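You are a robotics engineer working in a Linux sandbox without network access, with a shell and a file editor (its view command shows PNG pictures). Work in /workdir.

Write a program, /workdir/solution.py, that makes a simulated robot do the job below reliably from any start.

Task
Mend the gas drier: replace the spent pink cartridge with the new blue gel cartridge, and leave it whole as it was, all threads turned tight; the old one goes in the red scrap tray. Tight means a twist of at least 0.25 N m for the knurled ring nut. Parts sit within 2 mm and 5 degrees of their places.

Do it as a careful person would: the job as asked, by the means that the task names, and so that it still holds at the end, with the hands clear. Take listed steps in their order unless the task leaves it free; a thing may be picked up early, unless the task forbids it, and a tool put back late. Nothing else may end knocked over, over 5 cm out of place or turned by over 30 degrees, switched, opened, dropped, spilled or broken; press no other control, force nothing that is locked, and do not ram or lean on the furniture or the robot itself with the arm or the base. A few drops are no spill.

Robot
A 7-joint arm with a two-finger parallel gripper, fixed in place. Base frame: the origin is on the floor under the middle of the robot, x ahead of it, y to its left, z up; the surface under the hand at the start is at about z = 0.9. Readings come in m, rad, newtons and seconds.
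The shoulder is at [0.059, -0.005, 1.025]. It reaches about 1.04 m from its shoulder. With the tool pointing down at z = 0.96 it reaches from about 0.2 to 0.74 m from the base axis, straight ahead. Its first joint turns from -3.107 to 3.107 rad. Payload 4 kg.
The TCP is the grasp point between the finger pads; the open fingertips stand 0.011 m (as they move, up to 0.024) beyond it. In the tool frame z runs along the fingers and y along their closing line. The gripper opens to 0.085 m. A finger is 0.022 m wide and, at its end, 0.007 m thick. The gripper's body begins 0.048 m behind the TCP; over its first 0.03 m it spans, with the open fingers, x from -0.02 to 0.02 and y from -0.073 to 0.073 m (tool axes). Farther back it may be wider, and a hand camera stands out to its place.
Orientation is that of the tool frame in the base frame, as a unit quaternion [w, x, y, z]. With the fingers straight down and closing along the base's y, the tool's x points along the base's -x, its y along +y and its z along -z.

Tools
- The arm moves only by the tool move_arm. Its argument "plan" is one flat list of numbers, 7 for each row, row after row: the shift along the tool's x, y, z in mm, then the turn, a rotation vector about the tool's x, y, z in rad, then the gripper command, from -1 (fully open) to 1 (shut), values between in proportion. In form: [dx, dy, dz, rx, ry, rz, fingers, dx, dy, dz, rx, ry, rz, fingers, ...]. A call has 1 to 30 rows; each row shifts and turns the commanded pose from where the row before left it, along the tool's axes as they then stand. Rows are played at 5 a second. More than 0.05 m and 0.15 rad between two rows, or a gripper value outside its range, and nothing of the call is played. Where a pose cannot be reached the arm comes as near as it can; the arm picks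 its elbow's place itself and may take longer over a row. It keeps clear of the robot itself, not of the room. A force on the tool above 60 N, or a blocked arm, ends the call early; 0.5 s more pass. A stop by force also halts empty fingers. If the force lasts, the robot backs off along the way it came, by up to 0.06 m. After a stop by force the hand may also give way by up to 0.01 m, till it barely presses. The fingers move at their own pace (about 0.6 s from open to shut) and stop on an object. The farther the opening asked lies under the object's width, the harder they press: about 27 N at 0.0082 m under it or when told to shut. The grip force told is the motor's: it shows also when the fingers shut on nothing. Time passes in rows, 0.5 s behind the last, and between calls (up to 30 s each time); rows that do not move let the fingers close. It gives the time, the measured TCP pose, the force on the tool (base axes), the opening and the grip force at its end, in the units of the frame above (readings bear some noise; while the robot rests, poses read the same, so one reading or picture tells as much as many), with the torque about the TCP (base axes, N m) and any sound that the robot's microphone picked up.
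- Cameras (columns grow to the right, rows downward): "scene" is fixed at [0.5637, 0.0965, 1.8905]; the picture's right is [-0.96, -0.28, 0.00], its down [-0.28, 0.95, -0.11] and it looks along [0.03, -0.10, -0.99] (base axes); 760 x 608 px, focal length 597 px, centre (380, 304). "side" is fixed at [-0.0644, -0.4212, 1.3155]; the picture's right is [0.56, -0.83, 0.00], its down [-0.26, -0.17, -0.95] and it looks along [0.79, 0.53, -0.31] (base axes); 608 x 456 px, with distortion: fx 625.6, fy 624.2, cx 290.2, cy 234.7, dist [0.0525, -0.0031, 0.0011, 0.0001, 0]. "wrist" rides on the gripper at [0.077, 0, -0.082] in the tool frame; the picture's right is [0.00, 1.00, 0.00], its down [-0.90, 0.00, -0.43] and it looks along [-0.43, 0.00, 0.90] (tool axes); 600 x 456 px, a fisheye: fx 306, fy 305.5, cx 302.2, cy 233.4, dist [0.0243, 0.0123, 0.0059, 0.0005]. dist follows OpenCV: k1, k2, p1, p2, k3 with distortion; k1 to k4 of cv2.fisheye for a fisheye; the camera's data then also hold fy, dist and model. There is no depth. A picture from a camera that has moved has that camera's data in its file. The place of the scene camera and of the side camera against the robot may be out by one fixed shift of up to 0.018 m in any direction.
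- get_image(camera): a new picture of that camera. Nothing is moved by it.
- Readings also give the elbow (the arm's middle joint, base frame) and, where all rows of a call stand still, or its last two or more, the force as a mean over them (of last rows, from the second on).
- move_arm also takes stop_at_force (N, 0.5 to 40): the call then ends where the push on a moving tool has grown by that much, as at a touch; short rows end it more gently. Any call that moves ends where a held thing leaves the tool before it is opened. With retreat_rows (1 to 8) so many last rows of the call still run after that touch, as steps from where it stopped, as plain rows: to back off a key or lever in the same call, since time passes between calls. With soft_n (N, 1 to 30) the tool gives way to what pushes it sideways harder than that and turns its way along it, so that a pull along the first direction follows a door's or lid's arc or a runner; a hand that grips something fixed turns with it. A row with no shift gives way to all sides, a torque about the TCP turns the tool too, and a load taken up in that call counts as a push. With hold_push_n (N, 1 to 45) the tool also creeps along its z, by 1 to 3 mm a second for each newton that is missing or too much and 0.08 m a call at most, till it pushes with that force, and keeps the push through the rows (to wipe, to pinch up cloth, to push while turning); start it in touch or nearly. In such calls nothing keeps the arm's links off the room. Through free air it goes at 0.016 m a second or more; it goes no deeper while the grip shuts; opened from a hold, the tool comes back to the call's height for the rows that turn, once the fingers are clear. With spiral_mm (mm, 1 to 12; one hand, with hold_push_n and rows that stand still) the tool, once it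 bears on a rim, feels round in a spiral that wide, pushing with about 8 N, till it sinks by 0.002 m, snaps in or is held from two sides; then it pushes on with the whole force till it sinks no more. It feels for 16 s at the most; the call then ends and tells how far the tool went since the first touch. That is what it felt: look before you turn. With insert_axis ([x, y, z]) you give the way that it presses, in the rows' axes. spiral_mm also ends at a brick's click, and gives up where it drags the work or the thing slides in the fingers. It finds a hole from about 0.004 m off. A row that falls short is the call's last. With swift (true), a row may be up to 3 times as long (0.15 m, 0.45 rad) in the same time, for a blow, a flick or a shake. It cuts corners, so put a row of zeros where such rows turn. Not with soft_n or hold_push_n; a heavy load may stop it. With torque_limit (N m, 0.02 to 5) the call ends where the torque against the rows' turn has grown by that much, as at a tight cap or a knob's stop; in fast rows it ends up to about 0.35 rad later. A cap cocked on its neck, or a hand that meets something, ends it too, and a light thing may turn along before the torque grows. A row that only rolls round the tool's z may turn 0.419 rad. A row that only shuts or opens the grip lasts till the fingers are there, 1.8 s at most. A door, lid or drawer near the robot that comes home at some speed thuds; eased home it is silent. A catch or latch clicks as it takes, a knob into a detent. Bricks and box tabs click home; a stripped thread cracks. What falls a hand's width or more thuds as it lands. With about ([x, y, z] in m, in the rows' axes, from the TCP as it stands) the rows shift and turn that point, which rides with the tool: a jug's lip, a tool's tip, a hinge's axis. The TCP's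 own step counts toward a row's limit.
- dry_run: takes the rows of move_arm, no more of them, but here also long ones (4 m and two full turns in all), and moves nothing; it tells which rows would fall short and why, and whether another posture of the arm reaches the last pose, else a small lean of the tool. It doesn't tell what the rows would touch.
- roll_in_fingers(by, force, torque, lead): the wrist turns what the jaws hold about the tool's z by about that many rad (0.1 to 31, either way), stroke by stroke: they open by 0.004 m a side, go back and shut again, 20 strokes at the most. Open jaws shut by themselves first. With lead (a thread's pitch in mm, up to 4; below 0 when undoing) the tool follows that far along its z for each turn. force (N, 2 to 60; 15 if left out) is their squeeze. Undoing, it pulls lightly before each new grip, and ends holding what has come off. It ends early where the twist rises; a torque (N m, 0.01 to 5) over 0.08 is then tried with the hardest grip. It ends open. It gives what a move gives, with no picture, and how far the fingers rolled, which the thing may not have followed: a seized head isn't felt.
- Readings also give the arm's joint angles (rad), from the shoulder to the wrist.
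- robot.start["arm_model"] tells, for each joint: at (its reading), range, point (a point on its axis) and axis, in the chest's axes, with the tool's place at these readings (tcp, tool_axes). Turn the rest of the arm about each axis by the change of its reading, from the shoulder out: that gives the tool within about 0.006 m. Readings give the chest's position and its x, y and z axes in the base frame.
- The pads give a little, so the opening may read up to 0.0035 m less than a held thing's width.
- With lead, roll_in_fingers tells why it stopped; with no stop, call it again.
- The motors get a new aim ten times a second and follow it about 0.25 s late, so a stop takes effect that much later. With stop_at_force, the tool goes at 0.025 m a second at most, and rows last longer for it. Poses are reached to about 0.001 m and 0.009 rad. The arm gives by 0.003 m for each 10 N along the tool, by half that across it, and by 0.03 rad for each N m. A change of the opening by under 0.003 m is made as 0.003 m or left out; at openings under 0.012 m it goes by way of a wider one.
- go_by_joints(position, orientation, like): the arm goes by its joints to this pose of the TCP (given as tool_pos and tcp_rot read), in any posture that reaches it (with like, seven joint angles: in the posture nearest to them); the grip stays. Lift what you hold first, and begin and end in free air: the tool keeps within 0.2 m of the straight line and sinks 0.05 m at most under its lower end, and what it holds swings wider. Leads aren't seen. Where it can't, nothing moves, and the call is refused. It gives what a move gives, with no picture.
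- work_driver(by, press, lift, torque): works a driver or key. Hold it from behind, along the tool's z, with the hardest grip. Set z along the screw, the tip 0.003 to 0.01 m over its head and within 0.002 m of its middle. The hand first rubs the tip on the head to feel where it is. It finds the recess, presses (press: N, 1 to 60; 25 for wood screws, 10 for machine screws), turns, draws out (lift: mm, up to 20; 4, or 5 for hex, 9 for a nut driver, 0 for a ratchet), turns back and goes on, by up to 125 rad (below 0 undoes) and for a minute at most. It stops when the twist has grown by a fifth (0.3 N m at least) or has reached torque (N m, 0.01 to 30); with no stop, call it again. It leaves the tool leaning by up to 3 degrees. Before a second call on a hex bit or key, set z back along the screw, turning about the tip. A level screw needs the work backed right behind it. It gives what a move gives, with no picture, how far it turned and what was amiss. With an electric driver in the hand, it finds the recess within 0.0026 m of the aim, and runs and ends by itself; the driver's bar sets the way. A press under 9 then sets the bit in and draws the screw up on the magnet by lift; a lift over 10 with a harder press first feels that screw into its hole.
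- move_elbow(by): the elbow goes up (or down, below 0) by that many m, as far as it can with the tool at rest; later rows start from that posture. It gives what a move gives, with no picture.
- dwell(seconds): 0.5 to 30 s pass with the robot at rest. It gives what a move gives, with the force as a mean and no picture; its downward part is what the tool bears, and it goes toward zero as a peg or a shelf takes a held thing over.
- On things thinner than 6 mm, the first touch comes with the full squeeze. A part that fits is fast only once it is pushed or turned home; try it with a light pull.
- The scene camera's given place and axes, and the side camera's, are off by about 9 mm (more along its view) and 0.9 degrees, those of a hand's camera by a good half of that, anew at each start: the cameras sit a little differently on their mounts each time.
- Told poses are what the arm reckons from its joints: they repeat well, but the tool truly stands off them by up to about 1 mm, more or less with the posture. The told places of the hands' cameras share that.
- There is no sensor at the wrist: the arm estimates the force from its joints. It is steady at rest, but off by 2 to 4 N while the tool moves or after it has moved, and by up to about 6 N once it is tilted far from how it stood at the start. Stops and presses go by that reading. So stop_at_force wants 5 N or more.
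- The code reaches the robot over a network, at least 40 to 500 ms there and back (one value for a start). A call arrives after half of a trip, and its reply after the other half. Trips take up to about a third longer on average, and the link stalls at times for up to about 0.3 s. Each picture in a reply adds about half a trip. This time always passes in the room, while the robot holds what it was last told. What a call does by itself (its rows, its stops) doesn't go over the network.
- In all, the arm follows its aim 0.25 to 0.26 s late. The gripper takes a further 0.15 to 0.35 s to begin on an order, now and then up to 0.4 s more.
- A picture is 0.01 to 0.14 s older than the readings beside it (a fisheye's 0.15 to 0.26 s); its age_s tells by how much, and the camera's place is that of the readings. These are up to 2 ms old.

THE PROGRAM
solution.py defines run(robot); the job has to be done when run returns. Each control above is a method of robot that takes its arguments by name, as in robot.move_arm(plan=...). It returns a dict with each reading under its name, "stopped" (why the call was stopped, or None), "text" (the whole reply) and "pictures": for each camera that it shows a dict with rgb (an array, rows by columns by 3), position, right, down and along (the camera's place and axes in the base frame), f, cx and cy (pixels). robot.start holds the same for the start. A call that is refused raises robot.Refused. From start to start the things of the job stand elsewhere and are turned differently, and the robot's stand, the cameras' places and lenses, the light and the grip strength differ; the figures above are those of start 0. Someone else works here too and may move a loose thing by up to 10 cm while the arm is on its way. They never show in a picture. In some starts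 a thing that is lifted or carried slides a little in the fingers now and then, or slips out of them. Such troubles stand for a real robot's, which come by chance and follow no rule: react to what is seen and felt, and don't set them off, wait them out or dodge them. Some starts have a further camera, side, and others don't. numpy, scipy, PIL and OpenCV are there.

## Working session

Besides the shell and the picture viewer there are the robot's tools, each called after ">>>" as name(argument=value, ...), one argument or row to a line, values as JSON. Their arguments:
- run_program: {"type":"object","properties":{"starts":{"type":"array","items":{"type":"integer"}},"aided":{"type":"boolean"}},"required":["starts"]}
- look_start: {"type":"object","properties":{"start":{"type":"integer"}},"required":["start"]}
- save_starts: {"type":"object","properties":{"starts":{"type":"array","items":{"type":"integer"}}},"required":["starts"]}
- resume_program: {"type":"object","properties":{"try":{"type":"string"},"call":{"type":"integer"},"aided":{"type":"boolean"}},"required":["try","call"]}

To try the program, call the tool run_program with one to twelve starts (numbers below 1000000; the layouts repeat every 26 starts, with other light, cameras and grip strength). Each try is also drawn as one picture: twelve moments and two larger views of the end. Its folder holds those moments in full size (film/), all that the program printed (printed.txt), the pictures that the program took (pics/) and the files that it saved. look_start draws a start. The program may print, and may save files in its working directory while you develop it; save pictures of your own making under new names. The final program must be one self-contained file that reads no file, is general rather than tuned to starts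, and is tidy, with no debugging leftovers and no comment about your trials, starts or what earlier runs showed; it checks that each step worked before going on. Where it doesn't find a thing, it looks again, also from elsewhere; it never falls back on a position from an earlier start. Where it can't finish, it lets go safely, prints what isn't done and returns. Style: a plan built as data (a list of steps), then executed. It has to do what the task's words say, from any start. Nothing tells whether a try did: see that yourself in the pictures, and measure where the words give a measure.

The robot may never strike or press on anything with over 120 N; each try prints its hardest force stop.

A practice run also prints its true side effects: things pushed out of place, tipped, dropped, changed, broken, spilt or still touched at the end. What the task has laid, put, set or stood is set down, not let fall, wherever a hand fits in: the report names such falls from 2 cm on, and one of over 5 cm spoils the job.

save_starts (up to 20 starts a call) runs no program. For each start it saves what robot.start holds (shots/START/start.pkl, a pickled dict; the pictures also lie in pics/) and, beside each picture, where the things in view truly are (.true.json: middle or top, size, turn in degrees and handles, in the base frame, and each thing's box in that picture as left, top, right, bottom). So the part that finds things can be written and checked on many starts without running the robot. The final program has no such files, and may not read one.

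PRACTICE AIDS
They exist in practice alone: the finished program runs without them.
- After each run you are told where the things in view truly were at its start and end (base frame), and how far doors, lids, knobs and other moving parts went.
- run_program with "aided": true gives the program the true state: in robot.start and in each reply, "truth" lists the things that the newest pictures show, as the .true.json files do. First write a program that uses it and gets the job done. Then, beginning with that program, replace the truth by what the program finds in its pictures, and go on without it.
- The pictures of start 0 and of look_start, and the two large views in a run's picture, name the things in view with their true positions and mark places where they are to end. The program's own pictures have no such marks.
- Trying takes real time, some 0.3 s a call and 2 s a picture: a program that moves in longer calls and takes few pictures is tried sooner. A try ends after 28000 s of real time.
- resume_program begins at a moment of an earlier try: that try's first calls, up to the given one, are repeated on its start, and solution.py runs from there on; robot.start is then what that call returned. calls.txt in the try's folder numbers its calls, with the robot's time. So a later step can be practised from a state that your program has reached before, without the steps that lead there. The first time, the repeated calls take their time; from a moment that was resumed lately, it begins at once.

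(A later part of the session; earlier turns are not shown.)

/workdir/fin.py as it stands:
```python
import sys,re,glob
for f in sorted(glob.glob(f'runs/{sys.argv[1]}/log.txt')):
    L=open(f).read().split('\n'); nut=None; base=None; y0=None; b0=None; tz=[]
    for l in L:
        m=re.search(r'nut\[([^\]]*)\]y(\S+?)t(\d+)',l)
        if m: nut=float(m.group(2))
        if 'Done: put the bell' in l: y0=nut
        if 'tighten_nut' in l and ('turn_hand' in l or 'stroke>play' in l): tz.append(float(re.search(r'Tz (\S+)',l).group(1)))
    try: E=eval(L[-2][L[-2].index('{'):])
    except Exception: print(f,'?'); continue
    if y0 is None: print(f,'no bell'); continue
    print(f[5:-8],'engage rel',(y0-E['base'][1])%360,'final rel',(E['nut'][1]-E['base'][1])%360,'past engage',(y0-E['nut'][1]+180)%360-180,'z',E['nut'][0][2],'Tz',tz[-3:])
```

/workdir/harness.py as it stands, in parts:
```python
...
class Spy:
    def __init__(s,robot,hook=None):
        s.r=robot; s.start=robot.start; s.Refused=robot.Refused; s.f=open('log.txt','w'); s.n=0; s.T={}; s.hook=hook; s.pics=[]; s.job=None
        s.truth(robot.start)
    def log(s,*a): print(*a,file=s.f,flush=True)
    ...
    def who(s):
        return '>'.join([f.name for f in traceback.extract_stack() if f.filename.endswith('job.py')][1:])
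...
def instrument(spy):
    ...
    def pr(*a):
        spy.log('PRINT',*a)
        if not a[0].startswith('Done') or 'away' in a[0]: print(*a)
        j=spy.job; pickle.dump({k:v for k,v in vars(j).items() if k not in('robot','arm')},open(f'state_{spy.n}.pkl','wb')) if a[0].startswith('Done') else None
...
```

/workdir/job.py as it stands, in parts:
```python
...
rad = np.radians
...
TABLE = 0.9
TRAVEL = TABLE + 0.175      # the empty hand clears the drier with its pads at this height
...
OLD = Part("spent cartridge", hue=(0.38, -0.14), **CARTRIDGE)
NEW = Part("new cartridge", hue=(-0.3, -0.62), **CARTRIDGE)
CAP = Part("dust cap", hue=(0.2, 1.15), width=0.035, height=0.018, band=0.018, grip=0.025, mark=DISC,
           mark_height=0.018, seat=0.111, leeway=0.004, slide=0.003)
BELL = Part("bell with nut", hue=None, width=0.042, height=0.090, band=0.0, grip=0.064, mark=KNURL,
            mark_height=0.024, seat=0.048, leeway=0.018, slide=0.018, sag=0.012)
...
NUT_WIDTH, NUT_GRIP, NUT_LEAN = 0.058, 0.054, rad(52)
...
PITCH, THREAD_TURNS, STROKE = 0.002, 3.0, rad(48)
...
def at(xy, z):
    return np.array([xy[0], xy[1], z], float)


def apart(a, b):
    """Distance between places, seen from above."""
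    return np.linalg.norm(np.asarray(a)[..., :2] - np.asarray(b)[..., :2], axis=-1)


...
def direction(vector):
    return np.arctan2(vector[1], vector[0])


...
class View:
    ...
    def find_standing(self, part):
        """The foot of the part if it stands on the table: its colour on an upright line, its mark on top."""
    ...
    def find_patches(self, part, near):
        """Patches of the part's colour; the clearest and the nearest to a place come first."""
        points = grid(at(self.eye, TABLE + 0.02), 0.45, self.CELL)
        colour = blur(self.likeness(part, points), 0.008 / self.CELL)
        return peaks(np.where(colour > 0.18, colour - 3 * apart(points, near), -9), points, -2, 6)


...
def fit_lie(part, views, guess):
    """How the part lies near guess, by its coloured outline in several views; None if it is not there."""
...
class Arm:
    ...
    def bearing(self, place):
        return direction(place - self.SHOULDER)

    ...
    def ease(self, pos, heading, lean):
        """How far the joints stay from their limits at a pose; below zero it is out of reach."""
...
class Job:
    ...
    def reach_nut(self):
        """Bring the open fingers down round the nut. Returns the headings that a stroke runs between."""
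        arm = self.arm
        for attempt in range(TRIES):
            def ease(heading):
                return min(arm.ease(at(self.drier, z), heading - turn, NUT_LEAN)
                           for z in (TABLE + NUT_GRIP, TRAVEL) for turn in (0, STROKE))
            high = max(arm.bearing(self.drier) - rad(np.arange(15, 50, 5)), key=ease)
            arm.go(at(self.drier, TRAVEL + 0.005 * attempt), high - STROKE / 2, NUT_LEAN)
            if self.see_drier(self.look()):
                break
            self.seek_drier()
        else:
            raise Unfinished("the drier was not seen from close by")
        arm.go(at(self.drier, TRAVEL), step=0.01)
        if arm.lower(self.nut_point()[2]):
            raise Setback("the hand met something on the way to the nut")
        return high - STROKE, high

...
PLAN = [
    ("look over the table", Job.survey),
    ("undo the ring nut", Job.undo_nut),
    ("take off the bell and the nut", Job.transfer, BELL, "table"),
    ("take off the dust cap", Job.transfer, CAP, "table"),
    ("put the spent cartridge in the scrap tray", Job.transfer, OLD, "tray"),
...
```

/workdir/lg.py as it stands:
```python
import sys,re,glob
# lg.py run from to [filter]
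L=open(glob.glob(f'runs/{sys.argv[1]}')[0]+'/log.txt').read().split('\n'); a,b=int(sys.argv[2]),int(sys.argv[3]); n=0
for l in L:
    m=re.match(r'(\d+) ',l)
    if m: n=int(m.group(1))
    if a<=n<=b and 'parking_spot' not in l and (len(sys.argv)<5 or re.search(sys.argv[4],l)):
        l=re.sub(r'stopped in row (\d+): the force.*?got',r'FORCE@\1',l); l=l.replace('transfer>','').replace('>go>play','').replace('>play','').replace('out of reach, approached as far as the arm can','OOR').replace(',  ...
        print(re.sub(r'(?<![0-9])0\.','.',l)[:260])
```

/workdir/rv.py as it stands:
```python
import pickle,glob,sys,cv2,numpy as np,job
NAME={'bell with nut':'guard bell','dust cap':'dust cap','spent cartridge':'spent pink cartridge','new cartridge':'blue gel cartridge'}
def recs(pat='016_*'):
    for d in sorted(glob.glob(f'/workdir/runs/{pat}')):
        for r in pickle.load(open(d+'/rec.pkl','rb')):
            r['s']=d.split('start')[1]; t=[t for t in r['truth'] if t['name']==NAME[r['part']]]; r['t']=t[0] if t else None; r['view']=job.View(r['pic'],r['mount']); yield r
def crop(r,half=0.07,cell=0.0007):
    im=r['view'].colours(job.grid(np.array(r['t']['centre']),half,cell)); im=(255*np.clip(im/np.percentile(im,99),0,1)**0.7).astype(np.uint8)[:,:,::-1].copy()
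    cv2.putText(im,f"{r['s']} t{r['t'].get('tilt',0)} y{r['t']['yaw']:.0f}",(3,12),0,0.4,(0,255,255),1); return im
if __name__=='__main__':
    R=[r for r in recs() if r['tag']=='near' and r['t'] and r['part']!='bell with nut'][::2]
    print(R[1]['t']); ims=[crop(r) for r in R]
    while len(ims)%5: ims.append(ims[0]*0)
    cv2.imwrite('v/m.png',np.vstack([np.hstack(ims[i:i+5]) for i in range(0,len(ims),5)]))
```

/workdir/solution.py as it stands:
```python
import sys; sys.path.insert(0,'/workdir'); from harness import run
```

```bash
cd /workdir && for r in 021_start101 021_start105; do grep -E "J \[" runs/$r/log.txt | python3 -c "
import sys,re
for l in sys.stdin:
    J=eval(re.search(r'J (\[.*?\])',l).group(1))
    if J[5]<0.62 or abs(J[2])>0.65: print(*l.split()[:3],J)
" | head -12; done; python3 lg.py 021_start101 14 34 | cut -c1-170 | sed 's/undo_nut>work_nut>//'
```

```text
24 t=53.5 undo_nut>work_nut>strokes>ungrip_nut>jaws [0.5, 0.5, 0.3, 2.1, 1.6, 0.5, -2.3]
48 t=99.8 undo_nut>work_nut>strokes>turn_hand>play [0.6, 0.5, 0.5, 2.1, 1.6, 0.4, -2.3]
64 t=131.5 undo_nut>work_nut>strokes>turn_hand>play [0.4, 0.4, 0.2, 2.1, 1.7, 0.6, -2.3]
80 t=162.6 undo_nut>work_nut>strokes>turn_hand>play [0.5, 0.5, 0.3, 2.1, 1.6, 0.5, -2.3]
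96 t=193.3 undo_nut>work_nut>strokes>turn_hand>play [0.5, 0.5, 0.4, 2.1, 1.6, 0.5, -2.3]
136 t=269.6 undo_nut>work_nut>strokes>ungrip_nut>jaws [0.5, 0.4, 0.3, 2.1, 1.6, 0.5, -2.3]
152 t=300.4 undo_nut>work_nut>strokes>turn_hand>play [0.5, 0.5, 0.3, 2.1, 1.6, 0.5, -2.3]
168 t=330.9 transfer>onto_table>approach>go>play [-0.4, -0.2, -0.7, 1.7, 0.2, 1.3, -0.8]
176 t=349.6 transfer>onto_table>stand_at>release>jaws [-0.3, 0.2, -0.7, 2.0, 0.7, 0.7, -1.3]
179 t=354.0 transfer>onto_table>stand_at>release>raise_elbow [-0.4, 0.1, -0.7, 1.8, 0.4, 1.0, -0.9]
184 t=360.0 transfer>pick>go>play [-0.6, 0.4, -0.7, 1.5, 0.4, 1.0, -0.3]
192 t=372.4 transfer>pick>lift>feel>play [-0.6, 0.4, -0.7, 1.5, 0.4, 0.9, -0.3]
24 t=48.8 undo_nut>work_nut>strokes>ungrip_nut>jaws [-0.2, 0.5, 0.5, 2.0, 1.5, 0.4, -2.2]
48 t=92.4 undo_nut>work_nut>strokes>turn_hand>play [-0.2, 0.5, 0.4, 2.0, 1.6, 0.5, -2.2]
64 t=120.6 undo_nut>work_nut>strokes>ungrip_nut>jaws [-0.2, 0.5, 0.4, 2.0, 1.5, 0.4, -2.2]
88 t=164.5 undo_nut>work_nut>strokes>turn_hand>play [-0.1, 0.5, 0.5, 2.0, 1.5, 0.4, -2.2]
104 t=196.0 undo_nut>work_nut>strokes>ungrip_nut>jaws [-0.4, 0.5, 0.2, 2.0, 1.6, 0.5, -2.2]
128 t=241.5 undo_nut>work_nut>strokes>turn_hand>play [-0.3, 0.5, 0.3, 2.0, 1.5, 0.5, -2.2]
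144 t=269.6 undo_nut>work_nut>strokes>ungrip_nut>jaws [-0.2, 0.5, 0.4, 2.0, 1.5, 0.4, -2.2]
147 t=273.8 undo_nut>work_nut>release>raise_elbow [-0.3, 0.3, 0.3, 1.8, 1.0, 0.6, -1.6]
192 t=354.0 transfer>onto_table>stand_at>release>jaws [-0.6, 0.3, 0.2, 2.0, 0.5, 0.6, -1.3]
256 t=466.5 transfer>pick>take>jaws [-0.6, 0.3, 0.2, 2.0, 0.5, 0.6, -1.3]
280 t=505.1 transfer>pick>descend>lower>feel>play [-0.5, 0.2, 0.1, 2.0, 0.4, 0.6, -0.9]
308 t=565.1 tighten_nut>work_nut>strokes>grip_nut>raise_elbow [-0.1, 0.5, 0.5, 2.0, 1.5, 0.4, -2.2]
14 t=32.9 survey>map_table>scan>overlook>swing 0 [.5061 -.0414 1.2547] F [.5 -.1 .8] Tz .15 o .0853 .1  J [.1 .0 .2 1.2 -.0 1.4 .0] | 
15 PIC survey>map_table>scan>look 
    circle DISC guess [ .6199 -.0434  1.029 ] -> [ .62   -.0437  1.029 ] r=11.93
    find_drier Layout(middle=array([ .62   -.0437  1.029 ]) turn=np.float64(-2.0668781938620593))
    find_tray Layout(middle=array([.6952 .2185 .904 ]) turn=np.float64(1.2490450549583738))
    circle DOT guess [ .5789 -.1854  .985 ] -> [ .5828 -.196   .985 ] r=5.79
    find_standing [ .5828 -.196   .9   ]
PRINT Done: look over the table
16 t=36.6 reach_nut 12 [.618 -.0398 1.0785] F [.1 .0 3.7] Tz .29 o .0853 .0  J [.6 .4 .4 1.6 .8 1.0 -1.7] | 
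17 PIC reach_nut>look 
    circle DISC guess [ .62   -.0437  1.029 ] -> [ .6199 -.0427  1.029 ] r=12.13
18 t=38.2 reach_nut 4 [.6178 -.0388 1.0776] F [.7 -.1 2.9] Tz .34 o .0853 .1  J  | 
19 t=44.5 reach_nut>lower>feel 28 [.6185 -.0395 .9569] F [.2 -.7 2.6] Tz .25 o .0853 .0  J  | 
20 t=46.5 strokes>grip_nut 7 [.6199 -.0392 .9566] F [.3 .1 2.6] Tz .17 o .0853 .0  J  | 
21 t=47.8 strokes>grip_nut>raise_elbow 0 [.62 -.0391 .9568] F [.6 1.4 1.9] Tz -.01 o .0853 .0  OOR: row 1 J [.5 .8 .2 1.4 .8 1.3 -2.1] | 
22 t=49.7 strokes>grip_nut>jaws 1 [.6198 -.0388 .957] F [.7 1.9 2.8] Tz .02 o .0575 42.7  J  | 
23 t=52.3 strokes>turn_hand 10 [.6176 -.0402 .9572] F [3.4 -1.4 2.0] Tz .33 o .0575 42.3  J  | nut[.621 -.042 .948]y-71.0t0
24 t=53.5 strokes>ungrip_nut>jaws 1 [.6166 -.0399 .9573] F [.1 -1.5 2.3] Tz .2 o .0748 .1  J [.5 .5 .3 2.1 1.6 .5 -2.3] | 
    ungrip_nut undone 48
25 t=56.2 strokes>grip_nut 10 [.6192 -.0396 .9571] F [-.2 .3 2.5] Tz .03 o .0748 .0  J  | 
26 t=57.1 strokes>grip_nut>raise_elbow 0 [.6192 -.0396 .9571] F [-.1 .3 2.5] Tz .03 o .0748 .0  OOR: row 1 J [.5 .8 .2 1.4 .8 1.3 -2.1] | 
27 t=58.9 strokes>grip_nut>jaws 1 [.6201 -.0391 .9579] F [3.0 .6 2.9] Tz .13 o .0571 42.4  J  | bell[.621 -.041 .993]y-119.0t0 nut[.621 -.041 .948]y-72.
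28 t=61.6 strokes>turn_hand 10 [.6181 -.0403 .9579] F [5.5 -1.0 2.5] Tz .3 o .0571 42.9  J  | nut[.621 -.041 .948]y-23.0t0
29 t=63.2 strokes>ungrip_nut>jaws 1 [.6181 -.0403 .9578] F [1.1 -.9 2.4] Tz .29 o .0743 .0  J  | 
    ungrip_nut undone 96
30 t=65.9 strokes>grip_nut 10 [.6179 -.0388 .9576] F [.2 .7 2.1] Tz .28 o .0743 .0  J  | 
31 t=66.9 strokes>grip_nut>raise_elbow 0 [.618 -.0388 .9576] F [.3 .7 2.1] Tz .27 o .0743 .1  OOR: row 1 J [.5 .8 .2 1.4 .8 1.3 -2.1] | 
32 t=68.6 strokes>grip_nut>jaws 1 [.6199 -.038 .9581] F [4.5 1.2 4.1] Tz .24 o .0571 42.5  J [.5 .8 .2 1.3 .7 1.3 -2.1] | cap[.621 -.041 1.02]y-119.0t0 
33 t=71.2 strokes>turn_hand 10 [.6172 -.0398 .9583] F [3.4 .7 3.8] Tz .41 o .0571 42.6  J  | nut[.621 -.041 .949]y23.0t0
34 t=72.5 strokes>ungrip_nut>jaws 1 [.6161 -.0406 .9574] F [.9 -1.0 2.0] Tz .41 o .0743 .1  J  | 
    ungrip_nut undone 144
```

```bash
cd /workdir && python3 - <<'E'
s=open('job.py').read()
def rep(a,b,n=1):
    global s
    assert s.count(a)==n,(a,s.count(a)); s=s.replace(a,b)
rep('''                return min(arm.ease(at(self.drier, z), heading - turn, NUT_LEAN)
                           for z in (TABLE + NUT_GRIP, TRAVEL) for turn in (0, STROKE))
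            high = max(arm.bearing(self.drier) - rad(np.arange(15, 50, 5)), key=ease)
''','''                return min(0.15, *(arm.ease(at(self.drier, z), heading - turn, NUT_LEAN)
                                   for z in (TABLE + NUT_GRIP, TRAVEL) for turn in (0, STROKE)))
            high = max(arm.bearing(self.drier) - rad(np.arange(45, 10, -5)), key=ease)
''')
rep('''        """Bring the open fingers down round the nut. Returns the headings that a stroke runs between."""
''','''        """Bring the open fingers down round the nut. Returns the headings that a stroke runs between.

        They lie as far to the side as the arm reaches, so that the wrist stays well bent.
        """
''')
open('job.py','w').write(s)
E
cp job.py solution.py
```

```text
(no output)
```

>>> run_program(
  starts=[6,8],
)

```text
start 6: the program ran to its end; ended at 983 s after 518 calls; force stops 0; side effects: none; picture: runs/022_start6/film.png
truly, at the start (base frame, m): gas drier base middle [0.561, -0.12, 0.926], turned -88.0 degrees; blue gel cartridge middle [0.641, -0.328, 0.942], turned -45.0 degrees; dust cap middle [0.562, -0.14, 1.02], turned -88.0 degrees; guard bell middle [0.562, -0.14, 0.993], turned -88.0 degrees; knurled ring nut middle [0.562, -0.14, 0.948], turned -88.0 degrees; spent pink cartridge middle [0.562, -0.14, 0.978], turned -88.0 degrees; scrap top [0.702, 0.116, 0.904], turned -70.0 degrees
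truly, at the end (base frame, m): gas drier base middle [0.561, -0.119, 0.926], turned -88.0 degrees; blue gel cartridge middle [0.562, -0.139, 0.978], turned -31.0 degrees; dust cap middle [0.562, -0.139, 1.02], turned -89.0 degrees; guard bell middle [0.562, -0.139, 0.993], turned -128.0 degrees; knurled ring nut middle [0.561, -0.139, 0.948], turned -41.0 degrees; spent pink cartridge middle [0.702, 0.117, 0.946], turned -61.0 degrees; scrap top [0.702, 0.116, 0.904], turned -70.0 degrees; red scrap tray middle [0.702, 0.116, 0.917], turned -70.0 degrees; leaflet middle [0.964, -0.049, 1.033], turned -79.0 degrees
Done: look over the table
Done: undo the ring nut
Done: take off the bell and the nut
Done: take off the dust cap
Done: put the spent cartridge in the scrap tray
Done: put the new cartridge in the drier
Done: put the dust cap back
Done: put the bell and the nut back
Done: turn the ring nut tight
Done: take the hand away

start 8: the program ran to its end; ended at 1082 s after 543 calls; force stops 0; side effects: none; picture: runs/022_start8/film.png
truly, at the start (base frame, m): gas drier base middle [0.534, -0.142, 0.926], turned -89.0 degrees; blue gel cartridge middle [0.641, -0.313, 0.942], turned 171.0 degrees; dust cap middle [0.535, -0.162, 1.02], turned -89.0 degrees; guard bell middle [0.535, -0.162, 0.993], turned -89.0 degrees; knurled ring nut middle [0.535, -0.162, 0.948], turned -89.0 degrees; spent pink cartridge middle [0.535, -0.162, 0.978], turned -89.0 degrees; scrap top [0.729, -0.036, 0.904], turned -89.0 degrees; red scrap tray middle [0.729, -0.036, 0.917], turned -89.0 degrees
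truly, at the end (base frame, m): gas drier base middle [0.534, -0.14, 0.926], turned -89.0 degrees; blue gel cartridge middle [0.535, -0.16, 0.978], turned -179.0 degrees; dust cap middle [0.535, -0.16, 1.02], turned -89.0 degrees; guard bell middle [0.535, -0.16, 0.993], turned -59.0 degrees; knurled ring nut middle [0.534, -0.16, 0.948], turned 56.0 degrees; spent pink cartridge middle [0.73, -0.035, 0.946], turned -74.0 degrees; scrap top [0.729, -0.036, 0.904], turned -89.0 degrees; red scrap tray middle [0.729, -0.036, 0.917], turned -89.0 degrees; leaflet middle [0.906, -0.21, 1.033], turned -90.0 degrees
Done: look over the table
Done: undo the ring nut
Done: take off the bell and the nut
Done: take off the dust cap
Done: put the spent cartridge in the scrap tray
Done: put the new cartridge in the drier
Done: put the dust cap back
Done: put the bell and the nut back
Done: turn the ring nut tight
Done: take the hand away
```

```bash
cd /workdir && cp job.py job_v3a.py && echo "import sys; sys.path.insert(0,'/workdir'); from harness import run" > solution.py && cat > t14.py <<'E'
import rv,job,numpy as np,time
from job import *
np.set_printoptions(precision=3,suppress=True,linewidth=200)
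P={p.name:p for p in (OLD,NEW,CAP,BELL)}
R=list(rv.recs()); i=0
print({k:(v if k not in('pic','view','truth') else '') for k,v in R[0].items()})
for i,r in enumerate(R):
    if r['tag']!='far' or r['part']=='bell with nut': continue
    near=[x for x in R[i+1:i+3] if x['tag']=='near']; t=next((x['t'] for x in [r]+near if x['t']),None)
    if not t or len(near)<2: print(r['s'],r['part'],'no truth'); continue
    part=P[r['part']]; c=np.array(t['centre']); t0=time.process_time()
    pa=[round(float(apart(p,c))*1e3) for p in r['view'].find_patches(part,c+[0.04,0.03,0])]
    st=r['view'].find_standing(part)
    lie=fit_lie(part,[x['view'] for x in near],c+[0.01,-0.01,0])
    print(r['s'],r['part'][:5],'z',c[2],'tilt',t.get('tilt'),'yaw',t['yaw'],'| patches',pa,'stand',None if st is None else round(float(apart(st,c))*1e3),'| fit',lie and ((lie.centre-c)*1e3).round(1),lie and round(np.degrees(np.arccos(lie.axis[2]))),lie and round(np.degrees(direction(lie.axis))),f"{time.process_time()-t0:.1f}s")
E
python3 t14.py
```

```text
{'part': 'bell with nut', 'tag': 'far', 'pic': '', 'truth': '', 'mount': array([-0.   , -0.003,  0.006, -0.01 , -0.009,  0.002]), 'drier': array([ 0.59 , -0.017,  1.029]), 's': '0', 't': {'name': 'guard bell', 'centre': [0.488, -0.143, 0.945], 'size': [0.048, 0.048, 0.09], 'yaw': -105.0, 'tilt': 0, 'foot_top_z': [0.9, 0.99]}, 'view': ''}
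0 dust  z 0.909 tilt 0 yaw -68.0 | patches [14, 99, 302, 470] stand 1 | fit [ 1.  -0.9  0.3] 3 -17 1.0s
0 spent z 0.915 tilt 90 yaw 68.0 | patches [10, 30, 307] stand None | fit [-0.9 -0.9 -2.1] 98 -25 1.2s
0 new c z 0.915 tilt 90 yaw -100.0 | patches [9, 31, 450, 506] stand None | fit [ 0.1  0.1 -2.3] 89 170 0.9s
113 dust  z 0.917 tilt 90 yaw -78.0 | patches [1, 99, 306] stand None | fit [-1.3  0.2 -0.2] 95 13 1.1s
114 dust  z 0.909 tilt 0 yaw -19.0 | patches [15, 115, 196, 322] stand 3 | fit [-0.4  2.2 -1.8] 2 -41 1.0s
114 spent z 0.942 tilt 0 yaw -21.0 | patches [208] stand None | fit None None None 1.2s
114 new c z 0.933 tilt 60 yaw 90.0 | patches [5, 309, 358, 541, 626] stand None | fit [ 0.5  1.8 -4.8] 119 -30 1.2s
16 dust  z 0.909 tilt 180 yaw -15.0 | patches [1, 208, 376] stand None | fit [ 0.3 -0.3 -2.7] 178 162 0.9s
16 spent z 0.915 tilt 90 yaw -108.0 | patches [8, 32, 292, 573] stand None | fit [ 0.6 -0.7  3. ] 87 -17 0.9s
16 new c z 0.942 tilt 0 yaw -47.0 | patches [360] stand None | fit None None None 1.1s
17 dust  z 0.909 tilt 180 yaw -120.0 | patches [1, 39, 222, 422] stand None | fit [ 0.2 -0.7  0.8] 177 -121 0.8s
17 spent z 0.915 tilt 90 yaw -95.0 | patches [12, 28, 102, 360, 436, 652] stand None | fit [0.1 1.  1.7] 89 -6 0.9s
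17 new c z 0.915 tilt 90 yaw 69.0 | patches [9, 32, 290, 376] stand None | fit [ 0.2  0.3 -1.8] 91 -22 1.0s
```

>>> run_program(
  starts=[21,15],
  aided=true,
)

```text
start 21: the program ran to its end; ended at 991 s after 558 calls; force stops 0; side effects: none; picture: runs/023_start21/film.png
truly, at the start (base frame, m): gas drier base middle [0.639, -0.078, 0.926], turned -146.0 degrees; blue gel cartridge middle [0.721, -0.366, 0.942], turned -27.0 degrees; dust cap middle [0.623, -0.089, 1.02], turned -146.0 degrees; guard bell middle [0.623, -0.089, 0.993], turned -146.0 degrees; knurled ring nut middle [0.623, -0.089, 0.948], turned -146.0 degrees; spent pink cartridge middle [0.623, -0.089, 0.978], turned -146.0 degrees; scrap top [0.557, 0.159, 0.904], turned -58.0 degrees; red scrap tray middle [0.557, 0.159, 0.917], turned -58.0 degrees
truly, at the end (base frame, m): gas drier base middle [0.64, -0.078, 0.926], turned -146.0 degrees; blue gel cartridge middle [0.623, -0.089, 0.978], turned -17.0 degrees; dust cap middle [0.623, -0.088, 1.02], turned -147.0 degrees; guard bell middle [0.623, -0.089, 0.993], turned -41.0 degrees; knurled ring nut middle [0.623, -0.089, 0.948], turned 82.0 degrees; spent pink cartridge middle [0.556, 0.159, 0.946], turned -144.0 degrees; scrap top [0.557, 0.159, 0.904], turned -58.0 degrees; red scrap tray middle [0.557, 0.159, 0.917], turned -58.0 degrees
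new cartridge: it has shifted in the fingers
Done: take the hand away

start 15: the program ran to its end; ended at 916 s after 518 calls; force stops 0; side effects: none; picture: runs/023_start15/film.png
truly, at the start (base frame, m): gas drier base middle [0.324, -0.358, 0.926], turned -158.0 degrees; blue gel cartridge middle [0.349, -0.583, 0.942], turned 98.0 degrees; dust cap middle [0.305, -0.366, 1.02], turned -158.0 degrees; guard bell middle [0.305, -0.366, 0.993], turned -158.0 degrees; knurled ring nut middle [0.305, -0.366, 0.948], turned -158.0 degrees; spent pink cartridge middle [0.305, -0.366, 0.978], turned -158.0 degrees; scrap top [0.574, -0.275, 0.904], turned -119.0 degrees; red scrap tray middle [0.574, -0.275, 0.917], turned -119.0 degrees
truly, at the end (base frame, m): gas drier base middle [0.325, -0.357, 0.926], turned -158.0 degrees; blue gel cartridge middle [0.306, -0.365, 0.978], turned 95.0 degrees; dust cap middle [0.306, -0.365, 1.02], turned -157.0 degrees; guard bell middle [0.306, -0.365, 0.993], turned 77.0 degrees; knurled ring nut middle [0.306, -0.365, 0.948], turned -179.0 degrees; spent pink cartridge middle [0.575, -0.275, 0.946], turned -120.0 degrees; scrap top [0.574, -0.275, 0.904], turned -119.0 degrees; red scrap tray middle [0.574, -0.275, 0.917], turned -119.0 degrees
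Done: take the hand away
```

```bash
cd /workdir && python3 fin.py '023_*'; for r in 023_start21 023_start15; do python3 lg.py $r 0 600 '^    (check_hold|take|set_down|record|examine|best)|PRINT' | grep -v Done| cut -c1-130; done; python3 - <<'E'
import rv,cv2,numpy as np
R=[r for r in rv.recs() if (r['s'],r['part']) in (('114','spent cartridge'),('16','new cartridge'))]
for r in R: print(r['s'],r['tag'],r['t'] and r['t']['centre'],r['view'].eye.round(3))
ims=[cv2.resize(np.asarray(r['pic']['rgb'])[:,:,::-1],None,fx=.7,fy=.7) for r in R]
cv2.imwrite('v/m.png',np.vstack([np.hstack(ims[:3]),np.hstack(ims[3:6])]))
E
```

```text
023_start15 engage rel 355.0 final rel 339.0 past engage 16.0 z 0.948 Tz [0.4, 0.55, 0.61]
023_start21 engage rel 242.0 final rel 228.0 past engage 14.0 z 0.948 Tz [0.55, 0.29, 0.53]
    take None foot [ .6234 -.0882  .948 ] rel [  .1   .4 -63.7] lean 25 rel heading -40
    check_hold True foot [.4015 .0458 1.0976] rel [ -.1   .6 -58.2] lean 25 rel heading -32
    set_down True foot [.4932 .0038 .9056] rel [ -.    .4 -58.2] lean 25 rel heading -25
    record bell with nut [.4928 .0039 .9   ]
    take None foot [ .6237 -.0893  1.011 ] rel [  .4  -.8 -25.2] lean 25 rel heading 0
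    check_hold True foot [ .4165 -.0593  1.0503] rel [  .5  -.5 -25.5] lean 25 rel heading -50
    set_down True foot [ .4671 -.1439  .8999] rel [  .6  -.4 -25.5] lean 25 rel heading -40
    record dust cap [ .4668 -.1441  .9   ]
    take None foot [ .6236 -.0887  .936 ] rel [  .3  -.7 -58.5] lean 25 rel heading 0
    check_hold True foot [.4582 .1627 1.0416] rel [  .9  -1.  -58. ] lean 25 rel heading -25
    set_down True foot [.5574 .159  .9042] rel [  1.1  -1.2 -58. ] lean 25 rel heading -20
    record spent cartridge [.5577 .1596 .904 ]
    take None foot [ .7224 -.3654  .9   ] rel [ -.9   .1 -58.8] lean 30 rel heading 0
    check_hold False foot [ .5614 -.0552  1.0284] rel [ -1.1  -.5 -71.2] lean 30 rel heading -23
PRINT new cartridge: it has shifted in the fingers
    record new cartridge [ .5707 -.2522  .9   ]
    take None foot [ .5698 -.2517  .9   ] rel [ -.1  -.4 -58.2] lean 25 rel heading -15
    check_hold True foot [ .5539 -.0779  1.0418] rel [ -.   -.6 -58.3] lean 25 rel heading -0
    set_down True foot [ .6233 -.0883  .9359] rel [  .3  -.7 -58.3] lean 25 rel heading 0
    record new cartridge None
    take None foot [ .467 -.144  .9  ] rel [  .7  -.9 -25.5] lean 25 rel heading -40
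    check_hold True foot [ .5543 -.078   1.0493] rel [  .7  -.9 -25.3] lean 25 rel heading -0
    set_down True foot [ .6238 -.0893  1.0113] rel [  .7  -.9 -25.3] lean 25 rel heading 0
    record dust cap None
    take None foot [.4928 .0038 .9   ] rel [ -.1  -.2 -63. ] lean 25 rel heading -30
    check_hold True foot [ .58   -.144   1.1001] rel [  .5  -.4 -55.9] lean 25 rel heading 66
    set_down True foot [ .6247 -.0878  .9555] rel [  .4  -.4 -55.9] lean 25 rel heading 60
    record bell with nut None
    take None foot [ .3057 -.3659  .948 ] rel [ -.1  -.3 -63.3] lean 25 rel heading 55
    check_hold True foot [ .1765 -.3224  1.0992] rel [  .    .5 -56.7] lean 25 rel heading -38
    set_down True foot [ .1442 -.4172  .9067] rel [  .    .3 -56.7] lean 25 rel heading -30
    record bell with nut [ .1439 -.4175  .9   ]
    take None foot [ .3058 -.3657  1.011 ] rel [  .2  -.4 -25.3] lean 25 rel heading -0
    check_hold True foot [ .4141 -.0893  1.0507] rel [  .1   .1 -24.9] lean 25 rel heading -50
    set_down True foot [ .4575 -.18    .9003] rel [  .1   .1 -24.9] lean 25 rel heading -40
    record dust cap [ .4579 -.1795  .9   ]
    take None foot [ .3057 -.3654  .936 ] rel [ -.1  -.3 -58.9] lean 25 rel heading -10
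    check_hold True foot [ .4897 -.2331  1.0415] rel [ -.2  -.5 -58.3] lean 25 rel heading 0
    set_down True foot [ .5748 -.2757  .9044] rel [ -.3  -.5 -58.3] lean 25 rel heading -0
    record spent cartridge [ .5745 -.2755  .904 ]
    take None foot [ .3485 -.5835  .9   ] rel [ -.3   .8 -59.2] lean 25 rel heading 0
    check_hold True foot [ .2773 -.3015  1.04  ] rel [ -.1   .7 -59. ] lean 25 rel heading -12
    set_down True foot [ .3056 -.3654  .9361] rel [ -.2   1.2 -59. ] lean 25 rel heading -10
    record new cartridge None
    take None foot [ .4579 -.1802  .9   ] rel [  .7  -1.4 -25.1] lean 25 rel heading -40
    check_hold True foot [ .266  -.3083  1.0498] rel [  .9  -1.7 -24.7] lean 25 rel heading 0
    set_down True foot [ .3057 -.3671  1.0115] rel [  .9  -1.7 -24.7] lean 25 rel heading 0
    record dust cap None
    take None foot [ .1447 -.4169  .9   ] rel [  .7   .  -63.8] lean 25 rel heading -30
    check_hold True foot [ .3469 -.3109  1.1021] rel [  .3  -1.4 -52.8] lean 25 rel heading -79
    set_down True foot [ .3054 -.3671  .9591] rel [  .3  -1.5 -52.8] lean 25 rel heading -70
    record bell with nut None
114 far [0.604, -0.065, 0.942] [ 0.623 -0.068  1.36 ]
114 near [0.604, -0.065, 0.942] [ 0.641 -0.072  1.185]
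114 near [0.604, -0.065, 0.942] [ 0.611 -0.102  1.185]
16 far [0.553, -0.145, 0.942] [ 0.568 -0.149  1.358]
16 near [0.553, -0.145, 0.942] [ 0.585 -0.152  1.181]
16 near [0.553, -0.145, 0.942] [ 0.556 -0.178  1.182]
```

View /workdir/v/m.png

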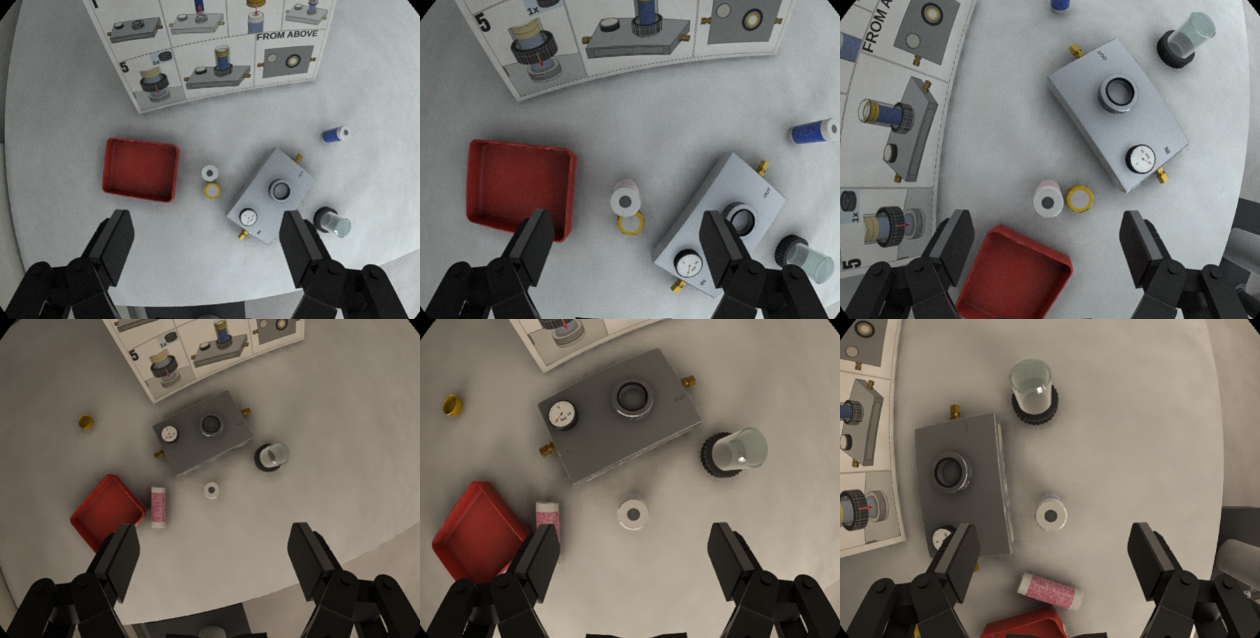

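```bash
cd /workdir && cat >> harness.py <<'E'
class Dropper:
    """practice only: lets each carried part go once, at a random moment of its carry"""
    def __init__(s,robot,seed,which): s.r=robot; s.start=robot.start; s.Refused=robot.Refused; s.rng=np.random.default_rng(seed+int(abs(robot.start['pictures']['scene']['position'][0])*1e5)); s.done=set(); s.left=None; s.which=which; s.spy=None
    def __getattr__(s,n): return getattr(s.r,n)
    def move_arm(s,plan,**kw):
        j=s.spy.job; rows=np.reshape(plan,(-1,7)).copy(); who=s.spy.who(); step=s.spy.steps
        if j and j.held and step in s.which and step not in s.done and 'let_go' not in who and 'turn_over' not in who and ('rise' in who or 'approach' in who or 'set_down' in who):
            if s.left is None: s.left=int(s.rng.integers(1,24))
            if s.left<len(rows):
                k=s.left; s.done.add(step); s.left=None; s.spy.log('DROP',j.held.name,who,k,'of',len(rows))
                rows=np.vstack([rows,np.tile([0,0,0,0,0,0,1.],(max(k+9-len(rows),0),1))]); rows[k:k+4,6]=1-2*(j.held.width+0.012)/0.085
                for i in range(0,len(rows),30): r=s.r.move_arm(plan=rows[i:i+30].ravel().tolist(),**kw)
                if r['stopped']: r=dict(s.r.move_arm(plan=[0.]*6+[1.]),stopped=r['stopped'])
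                return r
            s.left-=len(rows)
        return s.r.move_arm(plan=plan,**kw)
def drops(robot,seed=0,which=range(2,8),last=8):
    d=Dropper(robot,seed,which); spy=d.spy=Spy(d); instrument(spy); t=time.process_time()
    del job.PLAN[last:]
    job.run(spy); spy.log('END cpu',time.process_time()-t,spy.T)
E
python3 - <<'E'
s=open('/workdir/harness.py').read()
s=s.replace("s.job=None\n","s.job=None; s.steps=0\n",1).replace("        spy.log('PRINT',*a)\n","        spy.log('PRINT',*a); spy.steps+=a[0].startswith('Done')\n")
open('/workdir/harness.py','w').write(s)
E
cat > solution.py <<'E'
import sys; sys.path.insert(0,'/workdir')
import harness
def run(robot): harness.drops(robot,0,range(3,7),7)
E
```

```text
(no output)
```

>>> run_program(
  starts=[9,10,11,12,13,14],
  aided=true,
)

```text
start 9: the program ran to its end; ended at 1250 s after 563 calls; force stops 0; side effects: none; picture: runs/024_start9/film.png
truly, at the start (base frame, m): gas drier base middle [0.534, -0.109, 0.926], turned -87.0 degrees; blue gel cartridge middle [0.567, -0.311, 0.942], turned 130.0 degrees; dust cap middle [0.535, -0.128, 1.02], turned -87.0 degrees; guard bell middle [0.535, -0.129, 0.993], turned -87.0 degrees; knurled ring nut middle [0.535, -0.129, 0.948], turned -87.0 degrees; spent pink cartridge middle [0.535, -0.128, 0.978], turned -87.0 degrees; scrap top [0.57, 0.136, 0.904], turned -65.0 degrees
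truly, at the end (base frame, m): gas drier base middle [0.534, -0.108, 0.926], turned -87.0 degrees; blue gel cartridge middle [0.535, -0.129, 0.978], turned -110.0 degrees; dust cap middle [0.535, -0.129, 1.02], turned 173.0 degrees; guard bell middle [0.406, -0.242, 0.945], turned -81.0 degrees; knurled ring nut middle [0.406, -0.241, 0.912], turned 23.0 degrees; spent pink cartridge middle [0.57, 0.137, 0.946], turned -47.0 degrees; scrap top [0.57, 0.137, 0.904], turned -65.0 degrees; red scrap tray middle [0.57, 0.137, 0.917], turned -65.0 degrees; leaflet middle [0.938, -0.253, 1.033], turned -103.0 degrees
dust cap: it slipped out of the fingers
spent cartridge: it slipped out of the fingers
new cartridge: the arm was stopped (stopped in row 8: the held thing left the tool; the commanded pose is now the measured one)
new cartridge: it is no longer there
new cartridge: it slipped out of the fingers
new cartridge: it is no longer there
dust cap: the hand met something on the way down
dust cap: the hand met something on the way down
dust cap: the hand met something on the way down
dust cap: the hand met something on the way down
dust cap: it slipped out of the fingers

start 10: the program ran to its end; ended at 1172 s after 546 calls; force stops 0; side effects: none; picture: runs/024_start10/film.png
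truly, at the start (base frame, m): gas drier base middle [0.534, -0.191, 0.926], turned -43.0 degrees; blue gel cartridge middle [0.652, -0.346, 0.942], turned 88.0 degrees; dust cap middle [0.548, -0.204, 1.02], turned -43.0 degrees; guard bell middle [0.548, -0.204, 0.993], turned -43.0 degrees; knurled ring nut middle [0.548, -0.204, 0.948], turned -43.0 degrees; spent pink cartridge middle [0.548, -0.204, 0.978], turned -43.0 degrees; scrap top [0.624, 0.082, 0.904], turned -103.0 degrees; red scrap tray middle [0.624, 0.082, 0.917], turned -103.0 degrees
truly, at the end (base frame, m): gas drier base middle [0.534, -0.19, 0.926], turned -42.0 degrees; blue gel cartridge middle [0.549, -0.204, 0.978], turned 59.0 degrees; dust cap middle [0.549, -0.204, 1.02], turned -144.0 degrees; guard bell middle [0.454, -0.32, 0.945], turned -34.0 degrees; knurled ring nut middle [0.454, -0.32, 0.912], turned 70.0 degrees; spent pink cartridge middle [0.623, 0.083, 0.946], turned -39.0 degrees; scrap top [0.624, 0.082, 0.904], turned -103.0 degrees; leaflet middle [0.865, -0.121, 1.033], turned -84.0 degrees; red scrap tray middle [0.624, 0.082, 0.917], turned -103.0 degrees
dust cap: it slipped out of the fingers
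spent cartridge: it slipped out of the fingers
spent cartridge: it found nothing to stand on
new cartridge: it slipped out of the fingers
new cartridge: it is no longer there
dust cap: it slipped out of the fingers

start 11: the program ran to its end; ended at 804 s after 408 calls; force stops 0; side effects: gd spent on the floor; gd spent was dropped, not set down; picture: runs/024_start11/film.png
truly, at the start (base frame, m): gas drier base middle [0.597, -0.262, 0.926], turned -122.0 degrees; blue gel cartridge middle [0.695, -0.431, 0.942], turned 97.0 degrees; dust cap middle [0.586, -0.279, 1.02], turned -122.0 degrees; guard bell middle [0.586, -0.279, 0.993], turned -122.0 degrees; knurled ring nut middle [0.586, -0.279, 0.948], turned -122.0 degrees; spent pink cartridge middle [0.586, -0.279, 0.978], turned -122.0 degrees; scrap top [0.621, 0.098, 0.904], turned -97.0 degrees
truly, at the end (base frame, m): gas drier base middle [0.597, -0.262, 0.926], turned -122.0 degrees; blue gel cartridge middle [0.695, -0.431, 0.942], turned 97.0 degrees; dust cap middle [0.446, -0.352, 0.909], turned 85.0 degrees; guard bell middle [0.472, -0.181, 0.945], turned -108.0 degrees; knurled ring nut middle [0.472, -0.181, 0.912], turned -3.0 degrees; spent pink cartridge middle [0.257, 0.178, 0.015], turned -163.0 degrees; scrap top [0.622, 0.098, 0.904], turned -97.0 degrees
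dust cap: it slipped out of the fingers
spent cartridge: it slipped out of the fingers
spent cartridge: the arm fell short of its aim
spent cartridge: the arm fell short of its aim
spent cartridge: the arm fell short of its aim
spent cartridge: the arm fell short of its aim
spent cartridge: the arm fell short of its aim
spent cartridge: the arm fell short of its aim
Stopped: the spent cartridge could not be moved. Not done: put the spent cartridge in the scrap tray; put the new cartridge in the drier; put the dust cap back

start 12: the program ran to its end; ended at 702 s after 337 calls; force stops 0; side effects: none; picture: runs/024_start12/film.png
truly, at the start (base frame, m): gas drier base middle [0.503, -0.378, 0.926], turned -161.0 degrees; blue gel cartridge middle [0.381, -0.56, 0.942], turned 58.0 degrees; dust cap middle [0.484, -0.384, 1.02], turned -161.0 degrees; guard bell middle [0.484, -0.384, 0.993], turned -161.0 degrees; knurled ring nut middle [0.484, -0.384, 0.948], turned -161.0 degrees; spent pink cartridge middle [0.484, -0.384, 0.978], turned -161.0 degrees; scrap top [0.674, -0.205, 0.904], turned -108.0 degrees
truly, at the end (base frame, m): gas drier base middle [0.503, -0.378, 0.926], turned -161.0 degrees; blue gel cartridge middle [0.35, -0.615, 0.915], turned 150.0 degrees; dust cap middle [0.333, -0.268, 0.909], turned 140.0 degrees; guard bell middle [0.448, -0.239, 0.945], turned -171.0 degrees; knurled ring nut middle [0.448, -0.239, 0.912], turned -63.0 degrees; spent pink cartridge middle [0.675, -0.206, 0.946], turned 127.0 degrees; scrap top [0.675, -0.205, 0.904], turned -108.0 degrees
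dust cap: it slipped out of the fingers
spent cartridge: it slipped out of the fingers
new cartridge: it slipped out of the fingers
new cartridge: the arm fell short of its aim
new cartridge: the arm fell short of its aim
new cartridge: the arm fell short of its aim
new cartridge: the arm fell short of its aim
new cartridge: the arm fell short of its aim
new cartridge: the arm fell short of its aim
Stopped: the new cartridge could not be moved. Not done: put the new cartridge in the drier; put the dust cap back

start 13: the program ran to its end; ended at 1087 s after 529 calls; force stops 0; side effects: gd spent was dropped, not set down; picture: runs/024_start13/film.png
truly, at the start (base frame, m): gas drier base middle [0.581, -0.145, 0.926], turned -92.0 degrees; blue gel cartridge middle [0.563, -0.341, 0.942], turned -126.0 degrees; dust cap middle [0.581, -0.165, 1.02], turned -92.0 degrees; guard bell middle [0.581, -0.165, 0.993], turned -92.0 degrees; knurled ring nut middle [0.581, -0.165, 0.948], turned -92.0 degrees; spent pink cartridge middle [0.581, -0.165, 0.978], turned -92.0 degrees; scrap top [0.546, 0.12, 0.904], turned -83.0 degrees; red scrap tray middle [0.546, 0.12, 0.917], turned -83.0 degrees
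truly, at the end (base frame, m): gas drier base middle [0.582, -0.145, 0.926], turned -92.0 degrees; blue gel cartridge middle [0.475, -0.122, 0.915], turned -110.0 degrees; dust cap middle [0.481, -0.018, 0.909], turned 105.0 degrees; guard bell middle [0.432, -0.193, 0.945], turned -76.0 degrees; knurled ring nut middle [0.432, -0.193, 0.912], turned 58.0 degrees; spent pink cartridge middle [0.547, 0.12, 0.946], turned 96.0 degrees; scrap top [0.546, 0.12, 0.904], turned -82.0 degrees; red scrap tray middle [0.546, 0.12, 0.917], turned -82.0 degrees
dust cap: it slipped out of the fingers
spent cartridge: it slipped out of the fingers
spent cartridge: the hand met something on the way down
new cartridge: it slipped out of the fingers
Stopped: the new cartridge could not be stood up. Not done: put the new cartridge in the drier; put the dust cap back

start 14: the program ran to its end; ended at 845 s after 429 calls; force stops 0; side effects: none; picture: runs/024_start14/film.png
truly, at the start (base frame, m): gas drier base middle [0.611, -0.123, 0.926], turned -19.0 degrees; blue gel cartridge middle [0.71, -0.337, 0.942], turned 22.0 degrees; dust cap middle [0.63, -0.13, 1.02], turned -19.0 degrees; guard bell middle [0.63, -0.13, 0.993], turned -19.0 degrees; knurled ring nut middle [0.63, -0.13, 0.948], turned -19.0 degrees; spent pink cartridge middle [0.63, -0.13, 0.978], turned -19.0 degrees; scrap top [0.658, 0.142, 0.904], turned -58.0 degrees; red scrap tray middle [0.658, 0.142, 0.917], turned -58.0 degrees
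truly, at the end (base frame, m): gas drier base middle [0.611, -0.123, 0.926], turned -18.0 degrees; blue gel cartridge middle [0.63, -0.129, 0.978], turned 63.0 degrees; dust cap middle [0.63, -0.129, 1.02], turned -64.0 degrees; guard bell middle [0.575, -0.27, 0.945], turned 13.0 degrees; knurled ring nut middle [0.575, -0.27, 0.912], turned 120.0 degrees; spent pink cartridge middle [0.659, 0.143, 0.946], turned 96.0 degrees; scrap top [0.658, 0.142, 0.904], turned -58.0 degrees; leaflet middle [0.934, -0.147, 1.033], turned -79.0 degrees; red scrap tray middle [0.658, 0.142, 0.917], turned -58.0 degrees
dust cap: it slipped out of the fingers
spent cartridge: it slipped out of the fingers
new cartridge: it slipped out of the fingers
dust cap: it slipped out of the fingers
```

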